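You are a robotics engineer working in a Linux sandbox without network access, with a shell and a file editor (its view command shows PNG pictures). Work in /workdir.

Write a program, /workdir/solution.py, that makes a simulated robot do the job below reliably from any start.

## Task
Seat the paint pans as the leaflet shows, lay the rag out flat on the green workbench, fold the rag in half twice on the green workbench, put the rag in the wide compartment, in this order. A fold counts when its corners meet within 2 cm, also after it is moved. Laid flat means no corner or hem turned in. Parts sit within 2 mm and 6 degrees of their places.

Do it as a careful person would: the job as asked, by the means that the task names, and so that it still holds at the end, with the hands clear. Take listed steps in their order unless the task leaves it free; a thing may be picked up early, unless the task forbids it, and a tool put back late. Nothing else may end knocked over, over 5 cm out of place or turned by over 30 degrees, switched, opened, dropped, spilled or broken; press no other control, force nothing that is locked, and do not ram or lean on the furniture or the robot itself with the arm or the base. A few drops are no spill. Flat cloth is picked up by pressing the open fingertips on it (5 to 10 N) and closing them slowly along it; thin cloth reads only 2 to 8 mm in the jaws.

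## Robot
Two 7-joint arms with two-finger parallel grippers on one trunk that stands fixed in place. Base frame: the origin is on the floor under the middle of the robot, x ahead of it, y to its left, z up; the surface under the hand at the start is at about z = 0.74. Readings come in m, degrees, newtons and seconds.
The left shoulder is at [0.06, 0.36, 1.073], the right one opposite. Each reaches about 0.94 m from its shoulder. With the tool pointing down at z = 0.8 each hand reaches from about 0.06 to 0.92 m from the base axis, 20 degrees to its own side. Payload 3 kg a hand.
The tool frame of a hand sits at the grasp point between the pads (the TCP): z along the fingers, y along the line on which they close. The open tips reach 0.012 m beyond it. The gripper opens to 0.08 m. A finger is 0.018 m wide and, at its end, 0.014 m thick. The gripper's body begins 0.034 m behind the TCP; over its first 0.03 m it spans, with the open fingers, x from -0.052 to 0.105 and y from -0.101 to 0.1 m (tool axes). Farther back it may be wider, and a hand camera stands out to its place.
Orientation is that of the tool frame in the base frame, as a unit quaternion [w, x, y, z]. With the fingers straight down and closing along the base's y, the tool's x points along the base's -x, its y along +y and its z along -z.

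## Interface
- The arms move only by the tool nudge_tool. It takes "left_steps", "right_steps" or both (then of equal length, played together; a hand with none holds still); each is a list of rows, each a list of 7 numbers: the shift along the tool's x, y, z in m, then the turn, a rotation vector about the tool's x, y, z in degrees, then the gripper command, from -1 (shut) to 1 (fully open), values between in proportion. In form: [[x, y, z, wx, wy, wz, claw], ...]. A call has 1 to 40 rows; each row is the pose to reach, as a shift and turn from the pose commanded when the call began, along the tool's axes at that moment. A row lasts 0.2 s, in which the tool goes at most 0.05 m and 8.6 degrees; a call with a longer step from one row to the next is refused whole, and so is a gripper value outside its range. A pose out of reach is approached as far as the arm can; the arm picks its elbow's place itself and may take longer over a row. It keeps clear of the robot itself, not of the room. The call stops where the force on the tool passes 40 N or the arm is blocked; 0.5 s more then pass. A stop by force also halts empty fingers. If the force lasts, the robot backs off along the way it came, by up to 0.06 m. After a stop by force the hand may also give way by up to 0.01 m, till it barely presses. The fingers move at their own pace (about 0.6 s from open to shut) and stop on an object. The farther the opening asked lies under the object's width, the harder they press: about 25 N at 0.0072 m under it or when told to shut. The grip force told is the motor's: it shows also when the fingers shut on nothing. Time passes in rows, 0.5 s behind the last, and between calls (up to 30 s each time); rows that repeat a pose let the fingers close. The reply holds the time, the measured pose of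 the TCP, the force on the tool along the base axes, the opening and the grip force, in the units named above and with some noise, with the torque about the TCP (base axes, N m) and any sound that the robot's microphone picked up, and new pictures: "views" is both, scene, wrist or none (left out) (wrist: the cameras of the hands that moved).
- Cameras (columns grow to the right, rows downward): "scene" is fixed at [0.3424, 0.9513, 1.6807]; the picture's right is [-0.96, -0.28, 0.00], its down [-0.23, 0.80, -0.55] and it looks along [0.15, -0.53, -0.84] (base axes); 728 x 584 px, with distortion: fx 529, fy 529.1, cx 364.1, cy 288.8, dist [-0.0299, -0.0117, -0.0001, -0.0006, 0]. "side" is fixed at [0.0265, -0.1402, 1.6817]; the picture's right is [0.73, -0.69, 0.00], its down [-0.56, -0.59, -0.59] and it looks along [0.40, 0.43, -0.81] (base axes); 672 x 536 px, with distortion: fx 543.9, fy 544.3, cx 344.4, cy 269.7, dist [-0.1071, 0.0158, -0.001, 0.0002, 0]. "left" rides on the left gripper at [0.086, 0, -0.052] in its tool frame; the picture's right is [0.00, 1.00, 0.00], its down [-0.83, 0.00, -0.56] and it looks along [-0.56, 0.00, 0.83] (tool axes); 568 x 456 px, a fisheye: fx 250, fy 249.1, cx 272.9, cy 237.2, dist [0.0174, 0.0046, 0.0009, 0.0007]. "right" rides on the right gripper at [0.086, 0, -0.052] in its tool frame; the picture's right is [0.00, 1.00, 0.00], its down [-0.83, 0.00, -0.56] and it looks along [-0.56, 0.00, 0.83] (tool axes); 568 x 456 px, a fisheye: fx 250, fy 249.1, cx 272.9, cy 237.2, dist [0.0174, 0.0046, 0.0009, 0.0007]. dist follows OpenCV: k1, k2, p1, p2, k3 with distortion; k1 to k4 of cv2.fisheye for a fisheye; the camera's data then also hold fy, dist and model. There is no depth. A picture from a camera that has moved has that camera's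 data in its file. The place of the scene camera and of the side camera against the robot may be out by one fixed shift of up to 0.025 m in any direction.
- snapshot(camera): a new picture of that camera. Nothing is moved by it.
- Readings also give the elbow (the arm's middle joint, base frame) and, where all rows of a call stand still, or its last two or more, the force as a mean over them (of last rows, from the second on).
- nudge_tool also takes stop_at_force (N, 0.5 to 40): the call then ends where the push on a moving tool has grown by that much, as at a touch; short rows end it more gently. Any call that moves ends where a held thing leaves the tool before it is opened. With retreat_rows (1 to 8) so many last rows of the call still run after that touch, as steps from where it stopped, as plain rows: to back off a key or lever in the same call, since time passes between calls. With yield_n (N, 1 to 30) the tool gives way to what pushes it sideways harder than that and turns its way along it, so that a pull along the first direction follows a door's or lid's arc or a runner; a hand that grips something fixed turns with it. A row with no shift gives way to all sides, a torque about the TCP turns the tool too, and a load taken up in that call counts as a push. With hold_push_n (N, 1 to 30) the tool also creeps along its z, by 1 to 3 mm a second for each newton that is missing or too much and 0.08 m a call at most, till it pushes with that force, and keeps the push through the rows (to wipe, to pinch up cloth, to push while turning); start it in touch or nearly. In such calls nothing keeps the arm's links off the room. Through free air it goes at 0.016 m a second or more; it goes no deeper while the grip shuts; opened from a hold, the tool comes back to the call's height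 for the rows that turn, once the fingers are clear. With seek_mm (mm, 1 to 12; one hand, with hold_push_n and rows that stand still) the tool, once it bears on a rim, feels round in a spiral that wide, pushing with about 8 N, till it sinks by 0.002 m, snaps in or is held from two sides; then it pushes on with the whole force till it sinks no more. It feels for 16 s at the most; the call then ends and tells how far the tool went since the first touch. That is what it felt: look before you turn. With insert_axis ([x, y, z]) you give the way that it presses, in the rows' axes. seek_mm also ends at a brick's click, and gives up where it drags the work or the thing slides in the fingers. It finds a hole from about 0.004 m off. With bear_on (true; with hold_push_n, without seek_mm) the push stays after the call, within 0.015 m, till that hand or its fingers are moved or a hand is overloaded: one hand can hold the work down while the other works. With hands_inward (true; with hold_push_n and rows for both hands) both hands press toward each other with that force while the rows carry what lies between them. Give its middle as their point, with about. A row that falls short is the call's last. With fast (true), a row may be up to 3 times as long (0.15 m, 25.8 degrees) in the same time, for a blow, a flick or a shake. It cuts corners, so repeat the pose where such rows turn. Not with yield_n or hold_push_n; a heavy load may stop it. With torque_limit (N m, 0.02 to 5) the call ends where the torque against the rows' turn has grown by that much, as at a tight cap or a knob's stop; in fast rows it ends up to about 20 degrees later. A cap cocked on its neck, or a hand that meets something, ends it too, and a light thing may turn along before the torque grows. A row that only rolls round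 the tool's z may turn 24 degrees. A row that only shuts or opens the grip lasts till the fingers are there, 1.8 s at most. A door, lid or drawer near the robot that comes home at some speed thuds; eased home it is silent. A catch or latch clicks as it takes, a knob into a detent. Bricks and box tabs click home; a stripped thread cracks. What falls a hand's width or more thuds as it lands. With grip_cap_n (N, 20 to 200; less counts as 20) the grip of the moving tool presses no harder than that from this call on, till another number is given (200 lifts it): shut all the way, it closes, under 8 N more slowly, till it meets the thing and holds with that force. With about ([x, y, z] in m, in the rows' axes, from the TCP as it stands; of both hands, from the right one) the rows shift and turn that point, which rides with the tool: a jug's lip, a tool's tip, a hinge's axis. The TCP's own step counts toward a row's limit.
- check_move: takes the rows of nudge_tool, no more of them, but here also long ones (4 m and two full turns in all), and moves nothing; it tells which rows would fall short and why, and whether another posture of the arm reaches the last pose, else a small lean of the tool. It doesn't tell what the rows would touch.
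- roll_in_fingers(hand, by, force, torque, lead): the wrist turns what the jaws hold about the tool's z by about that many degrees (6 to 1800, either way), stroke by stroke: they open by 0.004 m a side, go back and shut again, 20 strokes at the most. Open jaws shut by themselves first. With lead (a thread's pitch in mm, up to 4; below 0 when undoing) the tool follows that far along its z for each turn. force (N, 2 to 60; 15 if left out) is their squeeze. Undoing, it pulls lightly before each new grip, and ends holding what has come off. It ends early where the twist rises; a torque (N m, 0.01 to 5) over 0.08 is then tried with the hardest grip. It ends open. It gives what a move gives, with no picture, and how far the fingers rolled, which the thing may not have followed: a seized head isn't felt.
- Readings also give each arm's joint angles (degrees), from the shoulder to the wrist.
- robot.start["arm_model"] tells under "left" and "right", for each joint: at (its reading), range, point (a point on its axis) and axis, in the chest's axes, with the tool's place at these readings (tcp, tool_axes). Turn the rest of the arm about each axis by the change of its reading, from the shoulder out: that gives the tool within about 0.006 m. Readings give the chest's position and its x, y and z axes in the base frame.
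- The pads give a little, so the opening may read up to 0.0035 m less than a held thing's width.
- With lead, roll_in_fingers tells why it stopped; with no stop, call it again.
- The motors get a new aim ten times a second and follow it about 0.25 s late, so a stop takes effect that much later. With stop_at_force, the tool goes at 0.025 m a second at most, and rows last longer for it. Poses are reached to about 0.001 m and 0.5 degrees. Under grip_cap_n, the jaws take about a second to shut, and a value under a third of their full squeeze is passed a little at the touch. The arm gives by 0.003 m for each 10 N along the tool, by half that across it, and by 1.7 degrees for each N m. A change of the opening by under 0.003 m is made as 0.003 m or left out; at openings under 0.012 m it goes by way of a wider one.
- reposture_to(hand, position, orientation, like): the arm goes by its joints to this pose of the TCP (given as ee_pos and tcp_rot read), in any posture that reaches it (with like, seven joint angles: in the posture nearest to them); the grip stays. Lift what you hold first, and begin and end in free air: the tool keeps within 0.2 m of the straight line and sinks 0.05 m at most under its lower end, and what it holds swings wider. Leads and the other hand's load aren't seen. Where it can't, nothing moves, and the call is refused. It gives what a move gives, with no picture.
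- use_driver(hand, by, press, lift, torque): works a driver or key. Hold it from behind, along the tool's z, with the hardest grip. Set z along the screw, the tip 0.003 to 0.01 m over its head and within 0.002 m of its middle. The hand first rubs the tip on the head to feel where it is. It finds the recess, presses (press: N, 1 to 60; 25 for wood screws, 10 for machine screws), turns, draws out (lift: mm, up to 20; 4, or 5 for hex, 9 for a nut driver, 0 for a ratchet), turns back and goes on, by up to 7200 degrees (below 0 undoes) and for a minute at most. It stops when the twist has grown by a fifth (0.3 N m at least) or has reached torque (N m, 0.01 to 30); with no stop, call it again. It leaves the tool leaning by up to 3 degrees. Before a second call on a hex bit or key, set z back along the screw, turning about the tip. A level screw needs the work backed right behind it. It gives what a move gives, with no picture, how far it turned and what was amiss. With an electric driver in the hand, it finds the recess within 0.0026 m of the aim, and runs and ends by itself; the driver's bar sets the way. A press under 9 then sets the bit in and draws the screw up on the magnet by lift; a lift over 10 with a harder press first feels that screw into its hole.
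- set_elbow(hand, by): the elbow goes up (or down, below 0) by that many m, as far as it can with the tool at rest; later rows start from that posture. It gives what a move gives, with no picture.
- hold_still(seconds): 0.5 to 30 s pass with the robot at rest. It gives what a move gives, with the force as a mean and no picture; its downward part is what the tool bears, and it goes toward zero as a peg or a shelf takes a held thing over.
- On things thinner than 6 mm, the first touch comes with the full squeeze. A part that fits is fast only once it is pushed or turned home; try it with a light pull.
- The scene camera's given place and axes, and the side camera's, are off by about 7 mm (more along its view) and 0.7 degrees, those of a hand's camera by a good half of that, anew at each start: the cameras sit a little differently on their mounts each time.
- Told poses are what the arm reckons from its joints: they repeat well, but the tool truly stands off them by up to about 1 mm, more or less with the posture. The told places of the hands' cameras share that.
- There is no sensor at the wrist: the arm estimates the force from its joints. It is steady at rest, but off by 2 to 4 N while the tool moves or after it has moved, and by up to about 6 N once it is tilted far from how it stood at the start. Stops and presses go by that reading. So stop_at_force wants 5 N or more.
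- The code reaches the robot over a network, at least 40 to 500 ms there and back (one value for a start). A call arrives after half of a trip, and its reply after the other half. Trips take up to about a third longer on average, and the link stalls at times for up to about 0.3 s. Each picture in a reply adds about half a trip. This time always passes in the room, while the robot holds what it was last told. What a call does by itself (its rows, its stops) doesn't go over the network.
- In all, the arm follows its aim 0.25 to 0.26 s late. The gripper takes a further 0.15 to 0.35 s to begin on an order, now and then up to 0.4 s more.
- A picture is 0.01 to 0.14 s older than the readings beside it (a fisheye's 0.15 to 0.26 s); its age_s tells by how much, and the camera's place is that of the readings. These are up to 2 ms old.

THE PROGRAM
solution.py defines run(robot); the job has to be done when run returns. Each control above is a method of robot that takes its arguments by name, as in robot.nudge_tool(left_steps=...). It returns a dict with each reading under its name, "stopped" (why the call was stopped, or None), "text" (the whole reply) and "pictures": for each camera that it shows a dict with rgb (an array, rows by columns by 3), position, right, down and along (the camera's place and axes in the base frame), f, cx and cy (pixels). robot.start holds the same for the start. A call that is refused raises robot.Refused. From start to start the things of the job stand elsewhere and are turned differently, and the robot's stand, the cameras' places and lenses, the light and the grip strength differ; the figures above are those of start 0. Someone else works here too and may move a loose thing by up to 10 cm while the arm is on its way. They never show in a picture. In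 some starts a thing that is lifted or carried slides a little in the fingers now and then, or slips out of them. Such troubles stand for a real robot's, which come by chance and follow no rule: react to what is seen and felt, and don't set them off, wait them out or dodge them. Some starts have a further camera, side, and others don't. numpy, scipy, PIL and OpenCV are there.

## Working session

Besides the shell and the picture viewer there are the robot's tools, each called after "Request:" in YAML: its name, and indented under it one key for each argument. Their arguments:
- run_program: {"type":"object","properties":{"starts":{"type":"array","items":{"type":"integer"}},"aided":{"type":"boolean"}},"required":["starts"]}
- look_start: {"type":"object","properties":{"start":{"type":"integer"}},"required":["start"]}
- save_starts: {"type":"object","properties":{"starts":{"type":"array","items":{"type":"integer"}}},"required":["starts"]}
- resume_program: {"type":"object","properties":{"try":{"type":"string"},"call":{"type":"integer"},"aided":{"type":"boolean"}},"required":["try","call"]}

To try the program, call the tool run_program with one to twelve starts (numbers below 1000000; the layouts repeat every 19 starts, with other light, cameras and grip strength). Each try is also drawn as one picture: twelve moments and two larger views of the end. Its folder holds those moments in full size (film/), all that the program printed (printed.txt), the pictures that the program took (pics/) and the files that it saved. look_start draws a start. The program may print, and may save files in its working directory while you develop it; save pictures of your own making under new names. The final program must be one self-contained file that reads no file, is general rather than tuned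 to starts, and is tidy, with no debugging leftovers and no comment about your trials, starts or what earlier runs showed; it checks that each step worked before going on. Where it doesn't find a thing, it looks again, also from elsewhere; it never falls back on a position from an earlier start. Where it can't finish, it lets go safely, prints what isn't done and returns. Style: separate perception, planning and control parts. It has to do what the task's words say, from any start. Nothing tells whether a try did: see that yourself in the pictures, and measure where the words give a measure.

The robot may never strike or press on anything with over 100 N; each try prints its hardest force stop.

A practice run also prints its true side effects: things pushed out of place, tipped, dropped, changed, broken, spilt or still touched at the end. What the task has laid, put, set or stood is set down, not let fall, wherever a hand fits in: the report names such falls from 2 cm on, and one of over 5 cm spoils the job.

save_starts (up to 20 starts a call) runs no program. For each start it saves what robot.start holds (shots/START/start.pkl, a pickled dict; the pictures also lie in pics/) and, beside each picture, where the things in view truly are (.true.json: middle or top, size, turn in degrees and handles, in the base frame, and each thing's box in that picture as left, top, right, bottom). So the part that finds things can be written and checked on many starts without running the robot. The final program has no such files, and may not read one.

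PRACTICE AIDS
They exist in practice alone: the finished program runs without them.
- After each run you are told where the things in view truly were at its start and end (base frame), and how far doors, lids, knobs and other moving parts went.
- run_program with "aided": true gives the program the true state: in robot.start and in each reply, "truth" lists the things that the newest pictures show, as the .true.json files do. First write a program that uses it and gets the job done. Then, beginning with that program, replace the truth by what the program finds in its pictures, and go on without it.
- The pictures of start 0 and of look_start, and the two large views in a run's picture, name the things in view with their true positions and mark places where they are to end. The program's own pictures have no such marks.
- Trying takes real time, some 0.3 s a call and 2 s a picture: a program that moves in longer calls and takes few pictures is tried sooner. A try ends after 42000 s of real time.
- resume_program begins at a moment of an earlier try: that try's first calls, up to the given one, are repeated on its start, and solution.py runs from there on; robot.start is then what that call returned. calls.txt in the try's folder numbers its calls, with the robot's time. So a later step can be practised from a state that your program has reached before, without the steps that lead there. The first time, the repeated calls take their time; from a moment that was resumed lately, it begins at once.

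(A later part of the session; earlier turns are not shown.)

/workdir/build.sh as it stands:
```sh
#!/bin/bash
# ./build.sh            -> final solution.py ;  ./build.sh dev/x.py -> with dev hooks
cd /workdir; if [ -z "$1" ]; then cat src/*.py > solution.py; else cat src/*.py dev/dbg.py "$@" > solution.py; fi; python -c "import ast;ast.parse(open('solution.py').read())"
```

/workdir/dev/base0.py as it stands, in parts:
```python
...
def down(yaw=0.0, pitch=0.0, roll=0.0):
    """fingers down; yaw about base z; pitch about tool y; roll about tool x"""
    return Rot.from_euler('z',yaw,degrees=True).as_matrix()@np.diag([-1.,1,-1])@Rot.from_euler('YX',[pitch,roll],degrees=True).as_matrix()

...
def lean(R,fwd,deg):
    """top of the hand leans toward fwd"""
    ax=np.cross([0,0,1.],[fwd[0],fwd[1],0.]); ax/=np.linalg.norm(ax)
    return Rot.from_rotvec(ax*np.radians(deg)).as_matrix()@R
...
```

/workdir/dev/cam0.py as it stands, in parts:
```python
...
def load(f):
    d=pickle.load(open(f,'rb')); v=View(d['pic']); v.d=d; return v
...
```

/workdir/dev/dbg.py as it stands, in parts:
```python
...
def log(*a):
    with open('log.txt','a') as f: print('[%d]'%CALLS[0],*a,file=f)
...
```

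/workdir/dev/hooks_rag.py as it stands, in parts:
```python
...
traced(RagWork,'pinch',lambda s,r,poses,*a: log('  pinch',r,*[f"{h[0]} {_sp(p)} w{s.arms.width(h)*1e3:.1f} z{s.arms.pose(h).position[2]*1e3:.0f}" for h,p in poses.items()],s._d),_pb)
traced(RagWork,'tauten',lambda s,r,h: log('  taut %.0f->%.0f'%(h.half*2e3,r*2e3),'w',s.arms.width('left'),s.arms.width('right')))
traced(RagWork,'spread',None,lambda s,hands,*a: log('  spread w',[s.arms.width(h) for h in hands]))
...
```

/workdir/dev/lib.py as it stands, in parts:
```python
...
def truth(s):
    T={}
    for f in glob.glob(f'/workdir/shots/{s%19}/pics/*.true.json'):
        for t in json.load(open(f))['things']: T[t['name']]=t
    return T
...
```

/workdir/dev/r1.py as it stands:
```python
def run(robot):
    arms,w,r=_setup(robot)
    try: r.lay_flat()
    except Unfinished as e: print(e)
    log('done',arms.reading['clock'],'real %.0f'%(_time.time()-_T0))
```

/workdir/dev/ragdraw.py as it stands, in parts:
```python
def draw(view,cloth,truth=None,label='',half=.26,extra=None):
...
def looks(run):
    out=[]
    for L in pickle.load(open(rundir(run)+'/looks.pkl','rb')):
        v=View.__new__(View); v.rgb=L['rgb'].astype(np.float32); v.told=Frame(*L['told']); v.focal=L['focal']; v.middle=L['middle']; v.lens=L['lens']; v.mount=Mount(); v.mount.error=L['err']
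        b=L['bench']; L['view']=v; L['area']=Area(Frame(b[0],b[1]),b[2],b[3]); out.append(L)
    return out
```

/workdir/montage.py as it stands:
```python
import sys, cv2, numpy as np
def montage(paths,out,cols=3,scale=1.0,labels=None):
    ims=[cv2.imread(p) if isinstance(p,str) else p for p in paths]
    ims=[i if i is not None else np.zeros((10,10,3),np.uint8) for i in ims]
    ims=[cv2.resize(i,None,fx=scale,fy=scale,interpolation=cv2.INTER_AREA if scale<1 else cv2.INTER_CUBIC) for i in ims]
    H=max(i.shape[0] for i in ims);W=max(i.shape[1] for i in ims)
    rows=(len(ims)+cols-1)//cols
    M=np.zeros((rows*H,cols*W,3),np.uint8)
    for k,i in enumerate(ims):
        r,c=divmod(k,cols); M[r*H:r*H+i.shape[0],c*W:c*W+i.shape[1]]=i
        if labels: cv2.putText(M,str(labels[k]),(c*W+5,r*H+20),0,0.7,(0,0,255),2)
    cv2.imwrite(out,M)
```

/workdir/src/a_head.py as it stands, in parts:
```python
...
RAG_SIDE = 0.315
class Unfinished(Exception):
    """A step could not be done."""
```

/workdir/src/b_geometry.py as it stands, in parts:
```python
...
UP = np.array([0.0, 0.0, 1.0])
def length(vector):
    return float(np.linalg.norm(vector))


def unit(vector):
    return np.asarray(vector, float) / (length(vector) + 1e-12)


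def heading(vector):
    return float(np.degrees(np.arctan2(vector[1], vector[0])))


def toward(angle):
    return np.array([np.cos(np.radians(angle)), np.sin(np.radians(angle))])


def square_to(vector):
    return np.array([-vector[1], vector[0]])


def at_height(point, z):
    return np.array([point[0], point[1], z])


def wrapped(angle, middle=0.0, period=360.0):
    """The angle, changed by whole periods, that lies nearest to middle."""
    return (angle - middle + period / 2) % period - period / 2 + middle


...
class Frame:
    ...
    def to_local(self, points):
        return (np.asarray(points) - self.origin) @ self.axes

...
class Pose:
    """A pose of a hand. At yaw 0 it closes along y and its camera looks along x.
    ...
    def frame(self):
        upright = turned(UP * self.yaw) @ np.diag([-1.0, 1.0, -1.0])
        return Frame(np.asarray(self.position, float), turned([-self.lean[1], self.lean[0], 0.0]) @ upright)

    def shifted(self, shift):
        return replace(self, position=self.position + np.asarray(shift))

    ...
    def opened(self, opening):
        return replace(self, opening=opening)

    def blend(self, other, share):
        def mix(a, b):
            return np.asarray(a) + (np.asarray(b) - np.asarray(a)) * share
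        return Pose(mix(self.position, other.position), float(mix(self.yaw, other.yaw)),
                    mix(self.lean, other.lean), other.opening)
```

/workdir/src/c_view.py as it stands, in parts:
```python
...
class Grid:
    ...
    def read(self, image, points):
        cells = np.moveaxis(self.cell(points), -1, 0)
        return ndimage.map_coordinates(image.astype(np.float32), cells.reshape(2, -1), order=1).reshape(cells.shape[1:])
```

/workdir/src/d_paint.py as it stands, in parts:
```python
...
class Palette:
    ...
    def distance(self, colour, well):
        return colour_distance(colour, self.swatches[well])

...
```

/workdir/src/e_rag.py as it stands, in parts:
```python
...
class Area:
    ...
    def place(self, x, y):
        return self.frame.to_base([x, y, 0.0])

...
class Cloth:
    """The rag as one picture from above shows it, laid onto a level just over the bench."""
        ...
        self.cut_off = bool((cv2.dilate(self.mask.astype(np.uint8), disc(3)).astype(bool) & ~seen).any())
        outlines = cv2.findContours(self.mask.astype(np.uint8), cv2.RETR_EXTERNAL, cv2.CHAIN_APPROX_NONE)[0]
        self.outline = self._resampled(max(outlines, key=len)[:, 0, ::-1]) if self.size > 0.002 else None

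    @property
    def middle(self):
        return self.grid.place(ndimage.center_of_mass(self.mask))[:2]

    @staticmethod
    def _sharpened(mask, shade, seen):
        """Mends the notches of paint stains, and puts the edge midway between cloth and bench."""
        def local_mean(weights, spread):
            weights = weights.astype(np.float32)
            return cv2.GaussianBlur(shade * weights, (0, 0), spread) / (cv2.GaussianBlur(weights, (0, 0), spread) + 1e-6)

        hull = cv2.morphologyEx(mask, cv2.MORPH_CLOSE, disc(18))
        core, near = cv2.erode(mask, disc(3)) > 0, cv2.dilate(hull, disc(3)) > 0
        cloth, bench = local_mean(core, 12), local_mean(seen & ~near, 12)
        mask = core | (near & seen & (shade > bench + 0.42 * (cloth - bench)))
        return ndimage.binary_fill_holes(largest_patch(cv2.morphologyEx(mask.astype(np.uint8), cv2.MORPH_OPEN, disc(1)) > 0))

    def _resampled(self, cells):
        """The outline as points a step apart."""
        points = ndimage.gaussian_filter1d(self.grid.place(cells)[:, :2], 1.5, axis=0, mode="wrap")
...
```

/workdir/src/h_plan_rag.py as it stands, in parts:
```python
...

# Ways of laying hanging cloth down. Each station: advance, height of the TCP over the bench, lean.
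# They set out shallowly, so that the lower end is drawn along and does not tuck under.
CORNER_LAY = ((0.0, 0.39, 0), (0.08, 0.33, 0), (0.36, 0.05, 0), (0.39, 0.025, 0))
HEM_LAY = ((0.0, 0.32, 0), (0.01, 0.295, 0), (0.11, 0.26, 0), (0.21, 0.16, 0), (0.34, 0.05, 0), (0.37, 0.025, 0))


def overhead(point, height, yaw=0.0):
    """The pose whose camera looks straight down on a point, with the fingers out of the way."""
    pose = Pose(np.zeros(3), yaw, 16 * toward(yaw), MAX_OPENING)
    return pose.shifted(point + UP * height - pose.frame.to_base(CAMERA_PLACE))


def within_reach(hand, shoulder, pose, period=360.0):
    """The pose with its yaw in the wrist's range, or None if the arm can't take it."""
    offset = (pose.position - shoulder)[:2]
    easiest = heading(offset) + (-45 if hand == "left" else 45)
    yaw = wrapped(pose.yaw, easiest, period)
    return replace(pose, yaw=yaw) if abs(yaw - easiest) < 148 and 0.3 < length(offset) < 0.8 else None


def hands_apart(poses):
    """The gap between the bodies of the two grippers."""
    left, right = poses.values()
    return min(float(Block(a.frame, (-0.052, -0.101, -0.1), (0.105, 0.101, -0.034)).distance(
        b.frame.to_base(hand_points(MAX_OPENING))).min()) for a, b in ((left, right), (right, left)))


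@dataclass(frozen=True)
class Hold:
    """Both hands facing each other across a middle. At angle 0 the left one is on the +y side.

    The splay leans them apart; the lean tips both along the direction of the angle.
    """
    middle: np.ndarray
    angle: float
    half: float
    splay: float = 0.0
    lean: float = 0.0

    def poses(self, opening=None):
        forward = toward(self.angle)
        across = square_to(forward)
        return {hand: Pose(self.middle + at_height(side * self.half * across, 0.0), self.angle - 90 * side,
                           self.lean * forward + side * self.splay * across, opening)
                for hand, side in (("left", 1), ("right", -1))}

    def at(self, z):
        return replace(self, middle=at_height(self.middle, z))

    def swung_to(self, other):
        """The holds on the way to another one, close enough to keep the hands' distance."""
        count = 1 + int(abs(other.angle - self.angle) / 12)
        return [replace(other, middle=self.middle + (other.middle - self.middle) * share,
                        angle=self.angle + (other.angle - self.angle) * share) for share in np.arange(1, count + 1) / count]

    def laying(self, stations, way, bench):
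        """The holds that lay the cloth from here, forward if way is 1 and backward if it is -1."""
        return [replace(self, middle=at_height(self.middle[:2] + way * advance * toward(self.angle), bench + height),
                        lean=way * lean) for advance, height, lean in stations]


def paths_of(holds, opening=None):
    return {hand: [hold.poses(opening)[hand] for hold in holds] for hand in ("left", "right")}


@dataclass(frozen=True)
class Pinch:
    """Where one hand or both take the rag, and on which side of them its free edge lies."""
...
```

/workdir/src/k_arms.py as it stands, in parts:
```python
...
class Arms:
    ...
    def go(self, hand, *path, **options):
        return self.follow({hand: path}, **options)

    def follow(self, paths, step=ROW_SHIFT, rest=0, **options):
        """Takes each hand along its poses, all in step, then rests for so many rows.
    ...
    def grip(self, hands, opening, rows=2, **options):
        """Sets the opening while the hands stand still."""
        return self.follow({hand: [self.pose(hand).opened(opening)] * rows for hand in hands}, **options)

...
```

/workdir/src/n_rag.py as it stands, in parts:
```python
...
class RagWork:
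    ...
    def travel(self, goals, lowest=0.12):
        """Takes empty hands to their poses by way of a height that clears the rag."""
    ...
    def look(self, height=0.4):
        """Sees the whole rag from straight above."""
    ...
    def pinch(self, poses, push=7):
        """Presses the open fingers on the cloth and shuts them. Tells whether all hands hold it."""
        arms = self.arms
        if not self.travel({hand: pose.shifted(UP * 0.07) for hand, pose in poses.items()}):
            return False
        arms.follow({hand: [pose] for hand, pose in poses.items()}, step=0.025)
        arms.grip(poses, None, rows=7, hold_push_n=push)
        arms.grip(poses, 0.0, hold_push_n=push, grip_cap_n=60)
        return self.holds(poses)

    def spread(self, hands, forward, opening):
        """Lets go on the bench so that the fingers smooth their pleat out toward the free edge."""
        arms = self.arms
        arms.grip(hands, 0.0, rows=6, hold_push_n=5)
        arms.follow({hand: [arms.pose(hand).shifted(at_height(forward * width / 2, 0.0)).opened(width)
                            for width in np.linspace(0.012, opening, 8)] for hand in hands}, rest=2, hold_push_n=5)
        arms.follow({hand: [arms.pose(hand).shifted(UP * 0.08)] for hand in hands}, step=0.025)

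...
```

View /workdir/v/a.png

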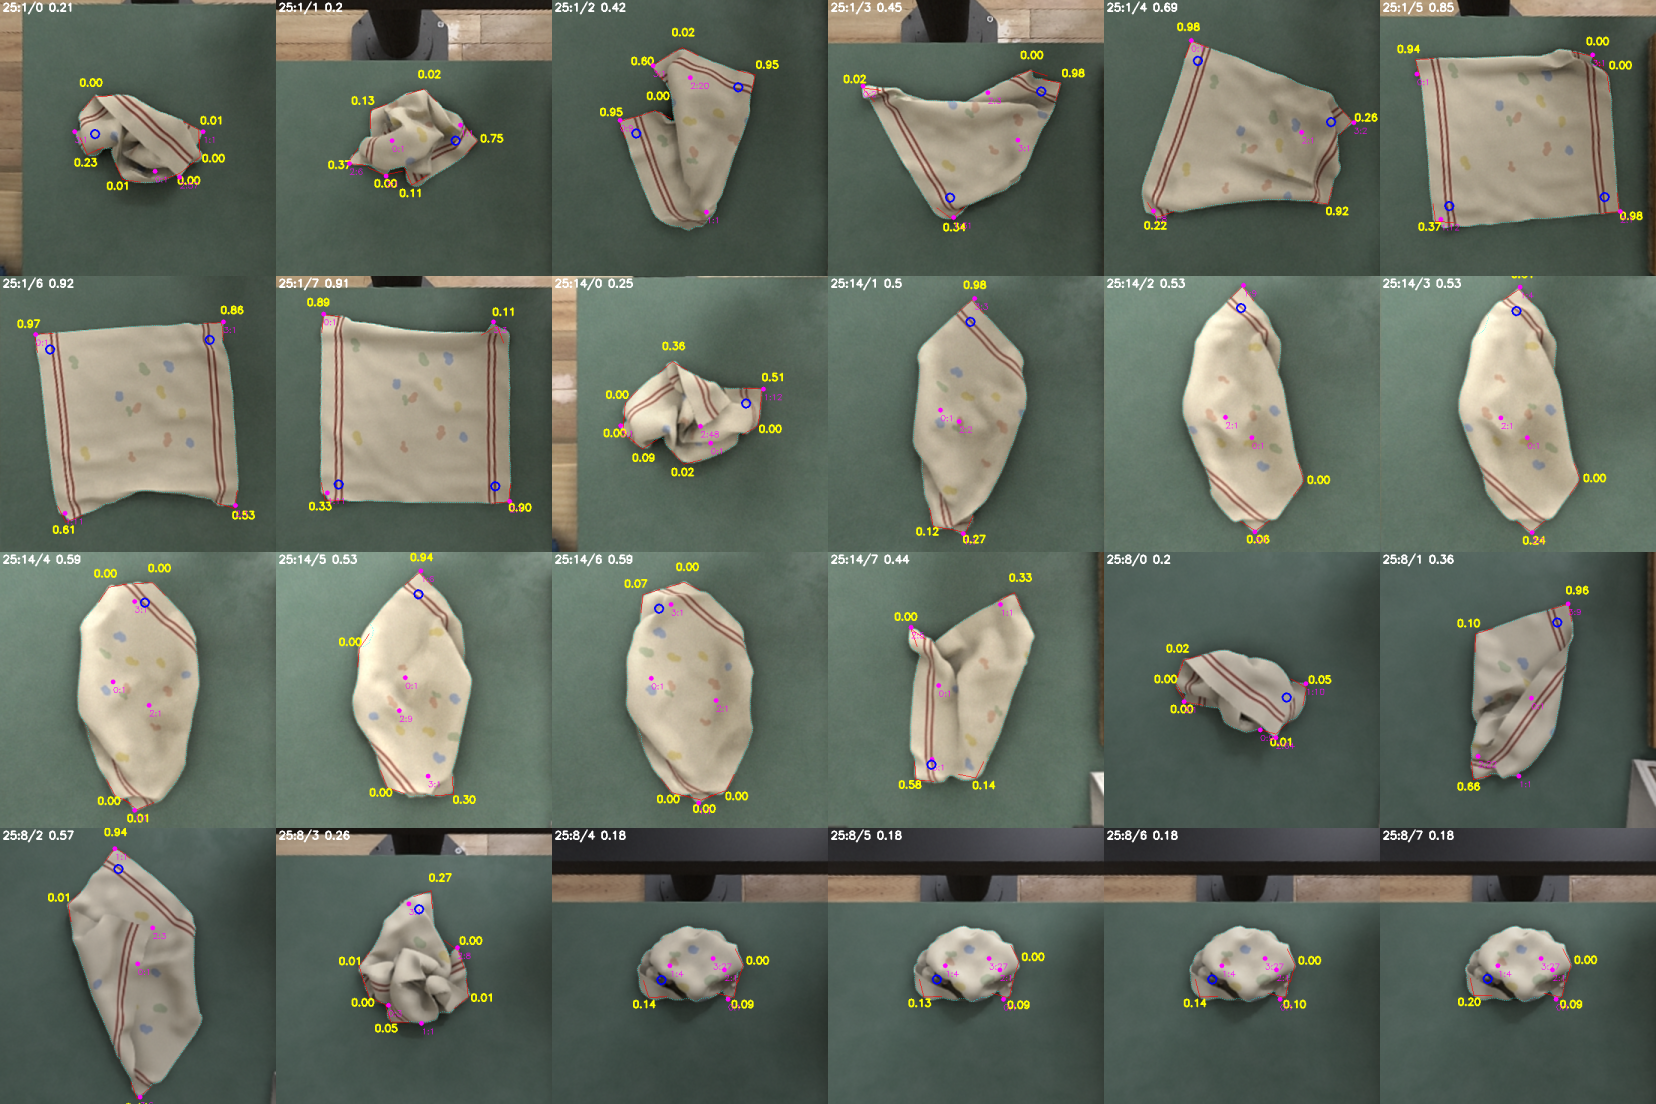

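```bash
cd /workdir
python - <<'E'
import json,glob,numpy as np
for s in range(19):
    T={}
    for f in glob.glob(f'shots/{s}/pics/*.true.json'):
        d=json.load(open(f)); d=d if isinstance(d,list) else d.get('things',d)
        for t in (d if isinstance(d,list) else d.values()):
            T[t.get('name')]=t
    r=T.get('rag'); b=[t for n,t in T.items() if 'compart' in n]
    print(s,np.round(r.get('middle',r.get('top')),3),r.get('size'),np.round(np.array(r['own_corners'])*1e3).astype(int).tolist(),[np.round(x.get('middle',x.get('top')),3) for x in b][:1])
E
cat dev/dbg.py; cat dev/lib.py
```

```text
# ---------------- dev only ----------------
import time as _time, pickle as _pickle
np.set_printoptions(suppress=True,precision=2,linewidth=170)
_T0=_time.time(); NAMES='purple pink red orange yellow black brown green teal blue'.split()
TRUTH={}; CALLS=[0]
class _Spy:
    def __init__(s,r): s._r=r; s.start=r.start; s.Refused=r.Refused; s._t(r.start)
    def _t(s,rep):
        for t in rep.get('truth') or []: TRUTH[t['name']]=t
    def __getattr__(s,n):
        def f(**kw):
            rep=getattr(s._r,n)(**kw); CALLS[0]+=1; s._t(rep)
            if rep.get('stopped'): log('   stopped:',rep['stopped'][:110])
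            for ln in rep['text'].split('\n'):
                if 'sound' in ln or 'heard' in ln: log('   SOUND',ln[:100])
            s.rep=rep
            return rep
        return f
def log(*a):
    with open('log.txt','a') as f: print('[%d]'%CALLS[0],*a,file=f)
def traced(cls,name,after=None,before=None):
    f=getattr(cls,name)
    def g(self,*a,**k):
        if before: before(self,*a)
        r=f(self,*a,**k)
        if after: after(self,r,*a)
        return r
    setattr(cls,name,g)
import glob,json,sys,types,cv2,numpy as np
src=''.join(open(f).read() for f in sorted(glob.glob('/workdir/src/*.py')))
exec(compile(src,'SRC','exec'),globals())
np.set_printoptions(suppress=True,precision=2,linewidth=160)
sys.path.insert(0,'/workdir')
from montage import montage
def loadpic(path):
    j=json.load(open(path[:-4]+'.json')); j['rgb']=cv2.imread(path)[...,::-1].copy(); return j
def rundir(k):
    k=str(k).split(':'); return sorted(glob.glob(f'/workdir/runs/{int(k[0]):03d}_start{k[1] if len(k)>1 else "*"}'))[0]
def runviews(d,cam='left',mount=None):
    mount=mount or Mount(); out=[]
    for f in sorted(glob.glob(f'{rundir(d)}/pics/*_{cam}.png')):
        if '/000_' in f: continue
        v=View(loadpic(f),mount); v.name=f.split('/')[-1][:-4]; out.append(v)
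    return out
def truth(s):
    T={}
    for f in glob.glob(f'/workdir/shots/{s%19}/pics/*.true.json'):
        for t in json.load(open(f))['things']: T[t['name']]=t
    return T
NAMES='purple pink red orange yellow black brown green teal blue'.split()
def bgr(im): return np.clip(im,0,255).astype(np.uint8)[...,::-1].copy()Traceback (most recent call last):
  File "<stdin>", line 9, in <module>
    return _wrapfunc(a, 'round', decimals=decimals, out=out)
    return _wrapit(obj, method, *args, **kwds)
    result = getattr(arr, method)(*args, **kwds)
TypeError: unsupported operand type(s) for *: 'NoneType' and 'float'
```

```bash
cd /workdir && python - <<'E'
exec(open('dev/lib.py').read())
print(truth(0)['rag']); print([n for n in truth(0)])
for s in range(19):
    T=truth(s); r=T['rag']; c=np.array(r['own_corners']); b=[t for n,t in T.items() if 'box' in n][0]
    print(s,np.round(c[:,:2]*1e3).astype(int).tolist(),r['lies_open'],[b.get(k) for k in b if k in('centre','center','middle','top')])
E
```

```text
{'name': 'rag', 'centre': [0.475, 0.019, 0.766], 'corners': [[0.458, -0.1, 0.767], [0.481, -0.091, 0.748], [0.529, 0.08, 0.78], [0.443, 0.127, 0.742]], 'top_z': 0.803, 'own_corners': [[0.517, 0.039, 0.741], [0.443, 0.127, 0.742], [0.529, 0.08, 0.78], [0.473, -0.075, 0.741]], 'lies_open': 0.19, 'box': [15, 285, 65, 326]}
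['yellow paint pan', 'orange paint pan', 'red paint pan', 'pink paint pan', 'purple paint pan', 'blue paint pan', 'teal paint pan', 'green paint pan', 'brown paint pan', 'black paint pan', 'rag', 'green workbench', 'wide compartment']Traceback (most recent call last):
  File "<stdin>", line 4, in <module>
IndexError: list index out of range
```

```bash
cd /workdir && python - <<'E'
exec(open('dev/lib.py').read())
print(truth(0)['wide compartment'],truth(0)['green workbench'])
for s in range(19):
    T=truth(s); r=T.get('rag'); b=T.get('wide compartment',{})
    if r: print(s,np.round(np.array(r['own_corners'])[:,:2]*1e3).astype(int).tolist(),r['centre'][:2],[b.get(k) for k in b if k in('centre','center','middle','top')])
E
```

```text
{'name': 'wide compartment', 'top': [0.577, 0.642, 0.755], 'size': [0.224, 0.226], 'yaw': 90.0} {'name': 'green workbench', 'top': [0.707, 0.518, 0.74], 'size': [1.425, 0.845], 'yaw': 90.0}
0 [[517, 39], [443, 127], [529, 80], [473, -75]] [0.475, 0.019] [[0.577, 0.642, 0.755]]
1 [[563, 24], [497, 104], [566, 63], [497, -110]] [0.515, 0.011] [[0.577, 0.641, 0.755]]
2 [[504, 51], [444, 113], [506, 76], [457, -73]] [0.469, 0.021] [[0.577, 0.641, 0.755]]
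3 [[459, 87], [407, 179], [473, 113], [418, -47]] [0.409, 0.065] [[0.527, 0.641, 0.755]]
4 [[604, 87], [542, 174], [617, 123], [560, -44]] [0.551, 0.077] [[0.577, 0.641, 0.755]]
5 [[593, 138], [554, 255], [568, 145], [530, 5]] [0.544, 0.139] [[0.577, 0.742, 0.755]]
6 [[583, 67], [523, 141], [597, 85], [565, -75]] [0.539, 0.048] [[0.577, 0.641, 0.755]]
7 [[587, 79], [516, 135], [585, 131], [545, -49]] [0.537, 0.063] [[0.577, 0.641, 0.755]]
8 [[584, 18], [508, 92], [579, 38], [539, -109]] [0.52, -0.003] [[0.527, 0.591, 0.755]]
9 [[563, 161], [488, 246], [531, 177], [497, 41]] [0.504, 0.161] [[0.527, 0.691, 0.755]]
10 [[549, 32], [500, 139], [570, 82], [477, -115]] [0.507, 0.028] [[0.577, 0.641, 0.755]]
11 [[624, 74], [547, 141], [611, 39], [593, -97]] [0.589, 0.05] [[0.577, 0.642, 0.755]]
12 [[511, 163], [444, 236], [508, 188], [481, 26]] [0.463, 0.134] [[0.527, 0.741, 0.755]]
13 [[530, 105], [457, 174], [527, 156], [473, -25]] [0.483, 0.084] [[0.527, 0.692, 0.755]]
14 [[512, 124], [423, 209], [482, 105], [483, -26]] [0.469, 0.101] [[0.527, 0.742, 0.755]]
15 [[526, 65], [455, 143], [552, 76], [469, -73]] [0.481, 0.051] [[0.577, 0.642, 0.755]]
16 [[570, 168], [513, 259], [578, 207], [569, 47]] [0.52, 0.154] [[0.577, 0.741, 0.755]]
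17 [[561, 139], [503, 202], [581, 139], [533, 0]] [0.51, 0.124] [[0.627, 0.691, 0.755]]
18 [[488, 96], [459, 203], [449, 103], [429, -42]] [0.442, 0.09] [[0.527, 0.692, 0.755]]
```

```bash
cd /workdir && python - <<'E'
import re
s=open('src/h_plan_rag.py').read()
a=s.index('# Ways of laying'); b=s.index('def overhead')
s=s[:a]+'''# Ways of laying hanging cloth down. Each station: advance, height of the TCP over the bench, lean.
# They set out shallowly, so that the lower end is drawn along and does not tuck under.
HEM_LAY = ((-0.22, 0.32, 24), (-0.21, 0.295, 24), (-0.11, 0.26, 16), (-0.01, 0.16, 8), (0.12, 0.05, 0), (0.13, 0.02, 0))
LONG_LAY = ((-0.22, 0.385, 26), (-0.21, 0.36, 26), (-0.09, 0.265, 16), (0.0, 0.17, 8), (0.12, 0.05, 0), (0.13, 0.02, 0))


'''+s[b:]
s=s.replace("and 0.3 < length(offset) < 0.8 else None","and 0.365 < length(offset) < 0.8 else None")
a=s.index('@dataclass(frozen=True)\nclass Pinch'); 
s=s[:a]+'''@dataclass(frozen=True)
class Pinch:
    """Where one hand or both take the rag, and on which side of them its free edge lies."""
    poses: dict
    outward: np.ndarray
    score: float
    is_hem: bool = False


def hem_pose(corner, other, z):
    """The pose that takes a corner closing across the side that leads toward the other one."""
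    along = max(corner.sides, key=lambda side: side @ (other.point - corner.point))
    inward = square_to(along) * np.sign(square_to(along) @ corner.inward)
    setback = max(0.022, 0.005 + 0.048 / np.tan(np.radians(np.clip(corner.angle, 45, 89))))
    return Pose(at_height(corner.point + setback * along + 0.029 * inward, z), heading(along), opening=0.043), inward


def end_pose(cloth, corner, along, z):
    """The pose nearest to a jutting end that has both fingers on the cloth, closing across a line."""
    across = square_to(along)
    pads = np.array([a * along + b * across for a in (-0.012, 0.0, 0.012) for b in (-0.028, -0.018, 0.018, 0.028)])
    steps = sorted(product(np.arange(0.022, 0.09, 0.003), np.arange(-0.045, 0.046, 0.003)), key=length)
    spots = corner.point + np.array(steps) @ np.array([along, across])
    on_cloth = cloth.grid.read(cloth.mask, spots[:, None] + pads).min(1) > 0.5
    return Pose(at_height(spots[on_cloth.argmax()], z), heading(along), opening=0.046) if on_cloth.any() else None


def paired(left, right, shoulders):
    """The two poses fitted to the arms, leaning apart if they must, or None."""
    line = unit(left.position - right.position)[:2]
    for splay in (0.0, 12.0):
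        poses = {hand: within_reach(hand, shoulders[hand], replace(pose, lean=side * splay * line))
                 for hand, pose, side in (("left", left, 1), ("right", right, -1))}
        if None not in poses.values() and hands_apart(poses) > 0.015:
            return poses
    return None


def hem_pinch(left, right, shoulders, z):
    """The way to take two corners as the ends of one hem, or None."""
    span, angle = length(left.point - right.point), wrapped(heading(left.point - right.point) - 90)
    if not 0.17 < span < RAG_SIDE + 0.03 or abs(angle) > 100:
        return None
    (left_pose, left_in), (right_pose, right_in) = hem_pose(left, right, z), hem_pose(right, left, z)
    poses = paired(left_pose, right_pose, shoulders)
    if poses is None:
        return None
    askew = np.array([wrapped(left_pose.yaw - angle + 90), wrapped(right_pose.yaw - angle - 90)])
    fit = np.exp(-(askew @ askew) / 55 ** 2 - (max(0.0, RAG_SIDE - 0.012 - span) / 0.11) ** 2 - (angle / 300) ** 2)
    fit *= 1.0 if left_in @ right_in > 0 else 0.3
    return Pinch(poses, -unit(left_in + right_in), float(fit * np.sqrt((left.trust + 0.06) * (right.trust + 0.06))), True)


def stretch_pinch(cloth, left, right, shoulders, z):
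    """The way to take any two ends of the rag and stretch it between them, or None."""
    line, span = unit(left.point - right.point), length(left.point - right.point)
    angle = wrapped(heading(line) - 90)
    if span < 0.14 or abs(angle) > 100 or left.inward @ line > -0.2 or right.inward @ line < 0.2:
        return None
    ends = end_pose(cloth, left, unit(left.inward - 2 * line), z), end_pose(cloth, right, unit(right.inward + 2 * line), z)
    poses = None if None in ends else paired(*ends, shoulders)
    if poses is None:
        return None
    aside = (cloth.outline - left.point) @ square_to(line)
    outward = square_to(line) * (1 if aside.max() < -aside.min() else -1)
    is_long_fold = span > RAG_SIDE + 0.03 and min(aside.max(), -aside.min()) < 0.06
    worth = min(span, RAG_SIDE) / RAG_SIDE * ((left.trust + 0.15) * (right.trust + 0.15)) ** 0.25
    return Pinch(poses, outward, float(0.25 * worth * np.exp(-(angle / 200) ** 2) * (0.3 if is_long_fold else 1.0)))


def lone_pinches(cloth, corner, shoulders, z):
    """Ways for one hand to take an end of the rag."""
    pose = end_pose(cloth, corner, corner.inward, z)
    for hand, shoulder in shoulders.items():
        reached = pose and within_reach(hand, shoulder, pose, period=180)
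        if reached:
            yield Pinch({hand: reached}, -corner.inward, 0.01 * (1 + corner.trust))


def plan_opening(cloth, shoulders, z, last_outward, missed):
    """The pinch most likely to open the rag further: by a hem if one shows, else by two ends.

    Of like hems the one is preferred that hung free the last time, since that lands clean.
    Places where the fingers have just missed the cloth are shunned.
    """
    def merit(pinch):
        misses = sum(length(pose.position - place) < 0.02 for pose in pinch.poses.values() for place in missed)
        return pinch.score * (1 - 0.15 * (pinch.outward @ last_outward)) * 0.6 ** misses

    corners = cloth.corners()
    pinches = [pinch for corner in corners for pinch in lone_pinches(cloth, corner, shoulders, z)]
    for left, right in permutations(corners, 2):
        pinches += [hem_pinch(left, right, shoulders, z), stretch_pinch(cloth, left, right, shoulders, z)]
    return max(filter(None, pinches), key=merit, default=None)


def is_flat(cloth):
    """Whether the outline is the whole square, with no corner or hem turned in."""
    quad = cloth.quad()
    sides = np.linalg.norm(quad - np.roll(quad, 1, axis=0), axis=1)
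    diagonals = np.linalg.norm(quad[:2] - quad[2:], axis=1)
    return (sides.min() > RAG_SIDE - 0.012 and diagonals.min() > 2 ** 0.5 * RAG_SIDE - 0.012 and np.ptp(diagonals) < 0.015
            and cloth.size > 0.97 * RAG_SIDE ** 2 and sum(corner.trust > 0.4 for corner in cloth.corners()) == 4)
'''
open('src/h_plan_rag.py','w').write(s)

s=open('src/n_rag.py').read()
a=s.index('    def spread(')
s=s[:a]+'''    def spread(self, hands, forward, opening=0.05, onward=0.02):
        """Lets go on the bench so that the fingers smooth their pleat out toward the free edge."""
        arms = self.arms
        arms.grip(hands, None, rows=6, hold_push_n=5)
        strokes = [(width / 2, width) for width in np.linspace(0.012, opening, 8)] + [(opening / 2 + onward, opening)]
        arms.follow({hand: [arms.pose(hand).shifted(at_height(forward * advance, 0.0)).opened(width)
                            for advance, width in strokes] for hand in hands}, step=0.008, rest=2, hold_push_n=5)
        self.rise(hands, 0.08)

    def rise(self, hands, height):
        return self.arms.follow({hand: [self.arms.pose(hand).shifted(UP * height)] for hand in hands}, step=0.025)

    def let_go(self, hands):
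        self.arms.grip(hands, 0.05)
        self.rise(hands, 0.08)

    def lane(self, width, yaw=0.0):
        """The place for a cloth of this width: on the free bench, and in easy reach of both arms."""
        chest = self.bench.frame.to_local(np.mean(list(self.arms.shoulders.values()), axis=0))
        room = max(0.0, -self.bench.low[1] / 2 - width / 2 - 0.05)
        y = np.clip(chest[1], self.bench.low[1] / 2 - room, self.bench.low[1] / 2 + room)
        return self.bench.place(max(chest[0] + 0.525, self.bench.low[0] + 0.24), y)

    # Opening the rag out.

    def lay_flat(self):
        outward, missed = np.zeros(2), []
        for _ in range(8):
            cloth = self.look()
            if is_flat(cloth):
                return cloth
            pinch = plan_opening(cloth, self.arms.shoulders, self.bench.z + self.TOUCH_HEIGHT, outward, missed)
            if pinch is None:
                raise Unfinished("the rag lies out of reach")
            if self.pinch(pinch.poses):
                outward = self.lay_by_both(pinch) if len(pinch.poses) == 2 else self.lay_by_one(pinch)
                missed = []
            else:
                missed += [pose.position for hand, pose in pinch.poses.items() if not self.holds([hand])]
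                self.let_go(pinch.poses)
        raise Unfinished("the rag does not lie flat")

    def lay_by_one(self, pinch):
        """Hangs the rag from one hand and draws it out along the bench. Gives the way it was drawn."""
        arms, (hand,) = self.arms, pinch.poses
        self.spot, forward = self.lane(RAG_SIDE), toward(self.board.yaw)
        pose = arms.pose(hand)
        yaw = within_reach(hand, arms.shoulders[hand], Pose(self.spot, self.board.yaw + 90), period=180).yaw
        path = [Pose(self.spot + at_height(advance * forward, height), yaw, lean * forward) for advance, height, lean in LONG_LAY]
        self.rise([hand], 0.05)
        arms.go(hand, pose.blend(path[0], 0.3).at(path[0].position[2]), path[0], step=0.03, rest=5)
        if self.holds([hand]):
            arms.go(hand, *path[1:], step=0.018)
        if self.holds([hand]):
            self.spread([hand], forward)
        return forward

    def lay_by_both(self, pinch):
        """Hangs the rag from both hands and draws it out, free edge first. Gives the way it was drawn."""
        arms, bench = self.arms, self.bench.z
        stations = HEM_LAY if pinch.is_hem else LONG_LAY
        taken = Hold.of({hand: arms.pose(hand) for hand in pinch.poses})
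        way = 1 if pinch.outward @ toward(taken.angle) > 0 else -1
        hanging = replace(taken, middle=self.lane(2 * RAG_SIDE) + UP * stations[0][1], angle=self.board.yaw)
        lifted = taken.at(bench + 0.27)
        self.rise(pinch.poses, 0.05)
        arms.follow(paths_of([lifted] + lifted.swung_to(hanging)), step=0.03)
        half = self.tauten(hanging, (RAG_SIDE if pinch.is_hem else 2 ** 0.5 * RAG_SIDE - 0.01) / 2 - 0.022)
        self.spot = self.lane(2 * half + 0.05)
        holds = replace(hanging, middle=self.spot, half=half, splay=0.0 if half > 0.07 else taken.splay).laying(stations, way, bench)
        arms.follow(paths_of(holds[:1]), step=0.025, rest=5)
        arms.follow(paths_of(holds[1:]), step=0.015)
        if any(self.holds([hand]) for hand in pinch.poses):
            self.spread(pinch.poses, way * toward(hanging.angle))
        return way * toward(hanging.angle)

    def tauten(self, hold, most):
        """Draws the hands apart till the cloth between them is straight. Gives half of their distance."""
        if hold.half > most - 0.004:
            return hold.half
        if self.arms.follow(paths_of([replace(hold, half=most)]), step=0.005, stop_at_force=6):
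            return most
        return length(self.arms.pose("left").position - self.arms.pose("right").position) / 2 - 0.003
'''
s=s.replace('''        arms = self.arms
        if not self.travel({hand: pose.shifted(UP * 0.07) for hand, pose in poses.items()}):
            return False''','''        arms = self.arms
        idle = {hand: self.aside(hand) for hand in arms.shoulders if hand not in poses}
        if idle:
            self.travel(idle)
        if not self.travel({hand: pose.shifted(UP * 0.07) for hand, pose in poses.items()}):
            return False''')
s=s.replace("def lane(self, width, yaw=0.0)","def lane(self, width)")
open('src/n_rag.py','w').write(s)

s=open('src/h_plan_rag.py').read()
s=s.replace('''    def poses(self, opening=None):
        forward''','''    @staticmethod
    def of(poses):
        left, right = poses["left"], poses["right"]
        line = (left.position - right.position)[:2]
        return Hold((left.position + right.position) / 2, wrapped(heading(line) - 90), length(line) / 2, float(left.lean @ unit(line)))

    def poses(self, opening=None):
        forward''')
open('src/h_plan_rag.py','w').write(s)

s=open('dev/hooks_rag.py').read()
s=s.replace("lambda s,r,h: log('  taut","lambda s,r,h,m: log('  taut")
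s+='''
_po=plan_opening
def plan_opening(*a):
    p=_po(*a)
    if p: log('  plan','hem' if p.is_hem else 'stretch' if len(p.poses)==2 else 'lone','%.2f'%p.score,'out',np.round(p.outward,1))
    return p
'''
open('dev/hooks_rag.py','w').write(s)
E
cat > dev/plan_test.py <<'E'
# plan_test.py cols scale RUN:START ... : draws what the planner would do now
exec(open('/workdir/dev/lib.py').read()); exec(open('/workdir/dev/ragdraw.py').read())
import time
SH={'left':np.array([.06,.36,1.073]),'right':np.array([.06,-.36,1.073])}
ims=[]
for r in sys.argv[3:]:
    r,_,sel=r.partition('/'); Ls=list(enumerate(looks(r)))
    if sel:
        idx=[]
        for part in sel.split(','):
            a,_,b=part.partition('-'); idx+=list(range(int(a),int(b or a)+1))
        Ls=[x for x in Ls if x[0] in idx]
    for i,L in Ls:
        c=Cloth(L['view'],L['area']); t=time.time(); p=plan_opening(c,SH,.759,np.zeros(2),[]); t=time.time()-t
        ex=[] if p is None else [(q.position+at_height(s*.028*square_to(toward(q.yaw)),0),(255,0,0) if h=='left' else (0,160,0)) for h,q in p.poses.items() for s in (1,-1)]
        ims.append(draw(L['view'],c,L['truth'][0],f"{r}/{i} {L['truth'][1]} "+('FLAT ' if is_flat(c) else '')+('none' if p is None else '%s %.2f'%('hem' if p.is_hem else 'str',p.score)),half=.23,extra=ex))
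montage(ims,'v/a.png',int(sys.argv[1]),float(sys.argv[2]))
E
python dev/plan_test.py 6 0.6 25:1 25:14/0,1,4,7 25:8/0-4 26:1/0-3
```

```text
(no output)
```

View /workdir/v/a.png

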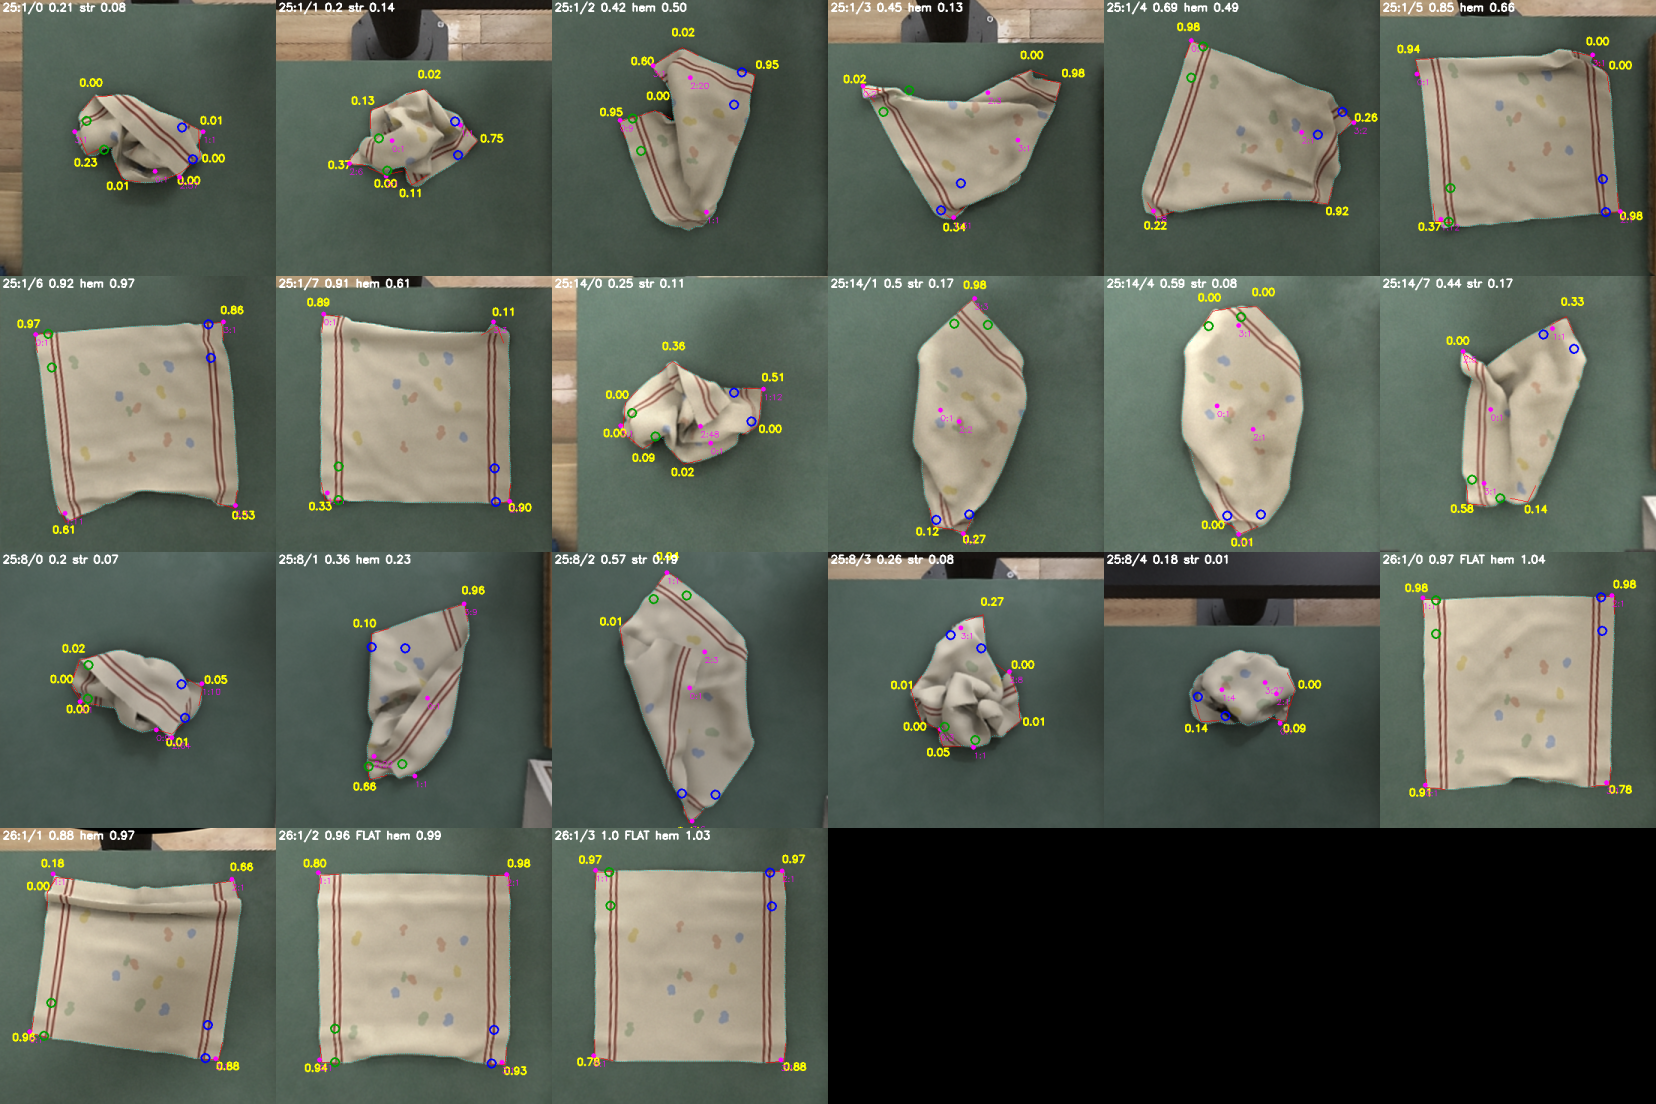

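```bash
cd /workdir && ./build.sh dev/hooks_rag.py dev/r1.py
```

```text
(no output)
```

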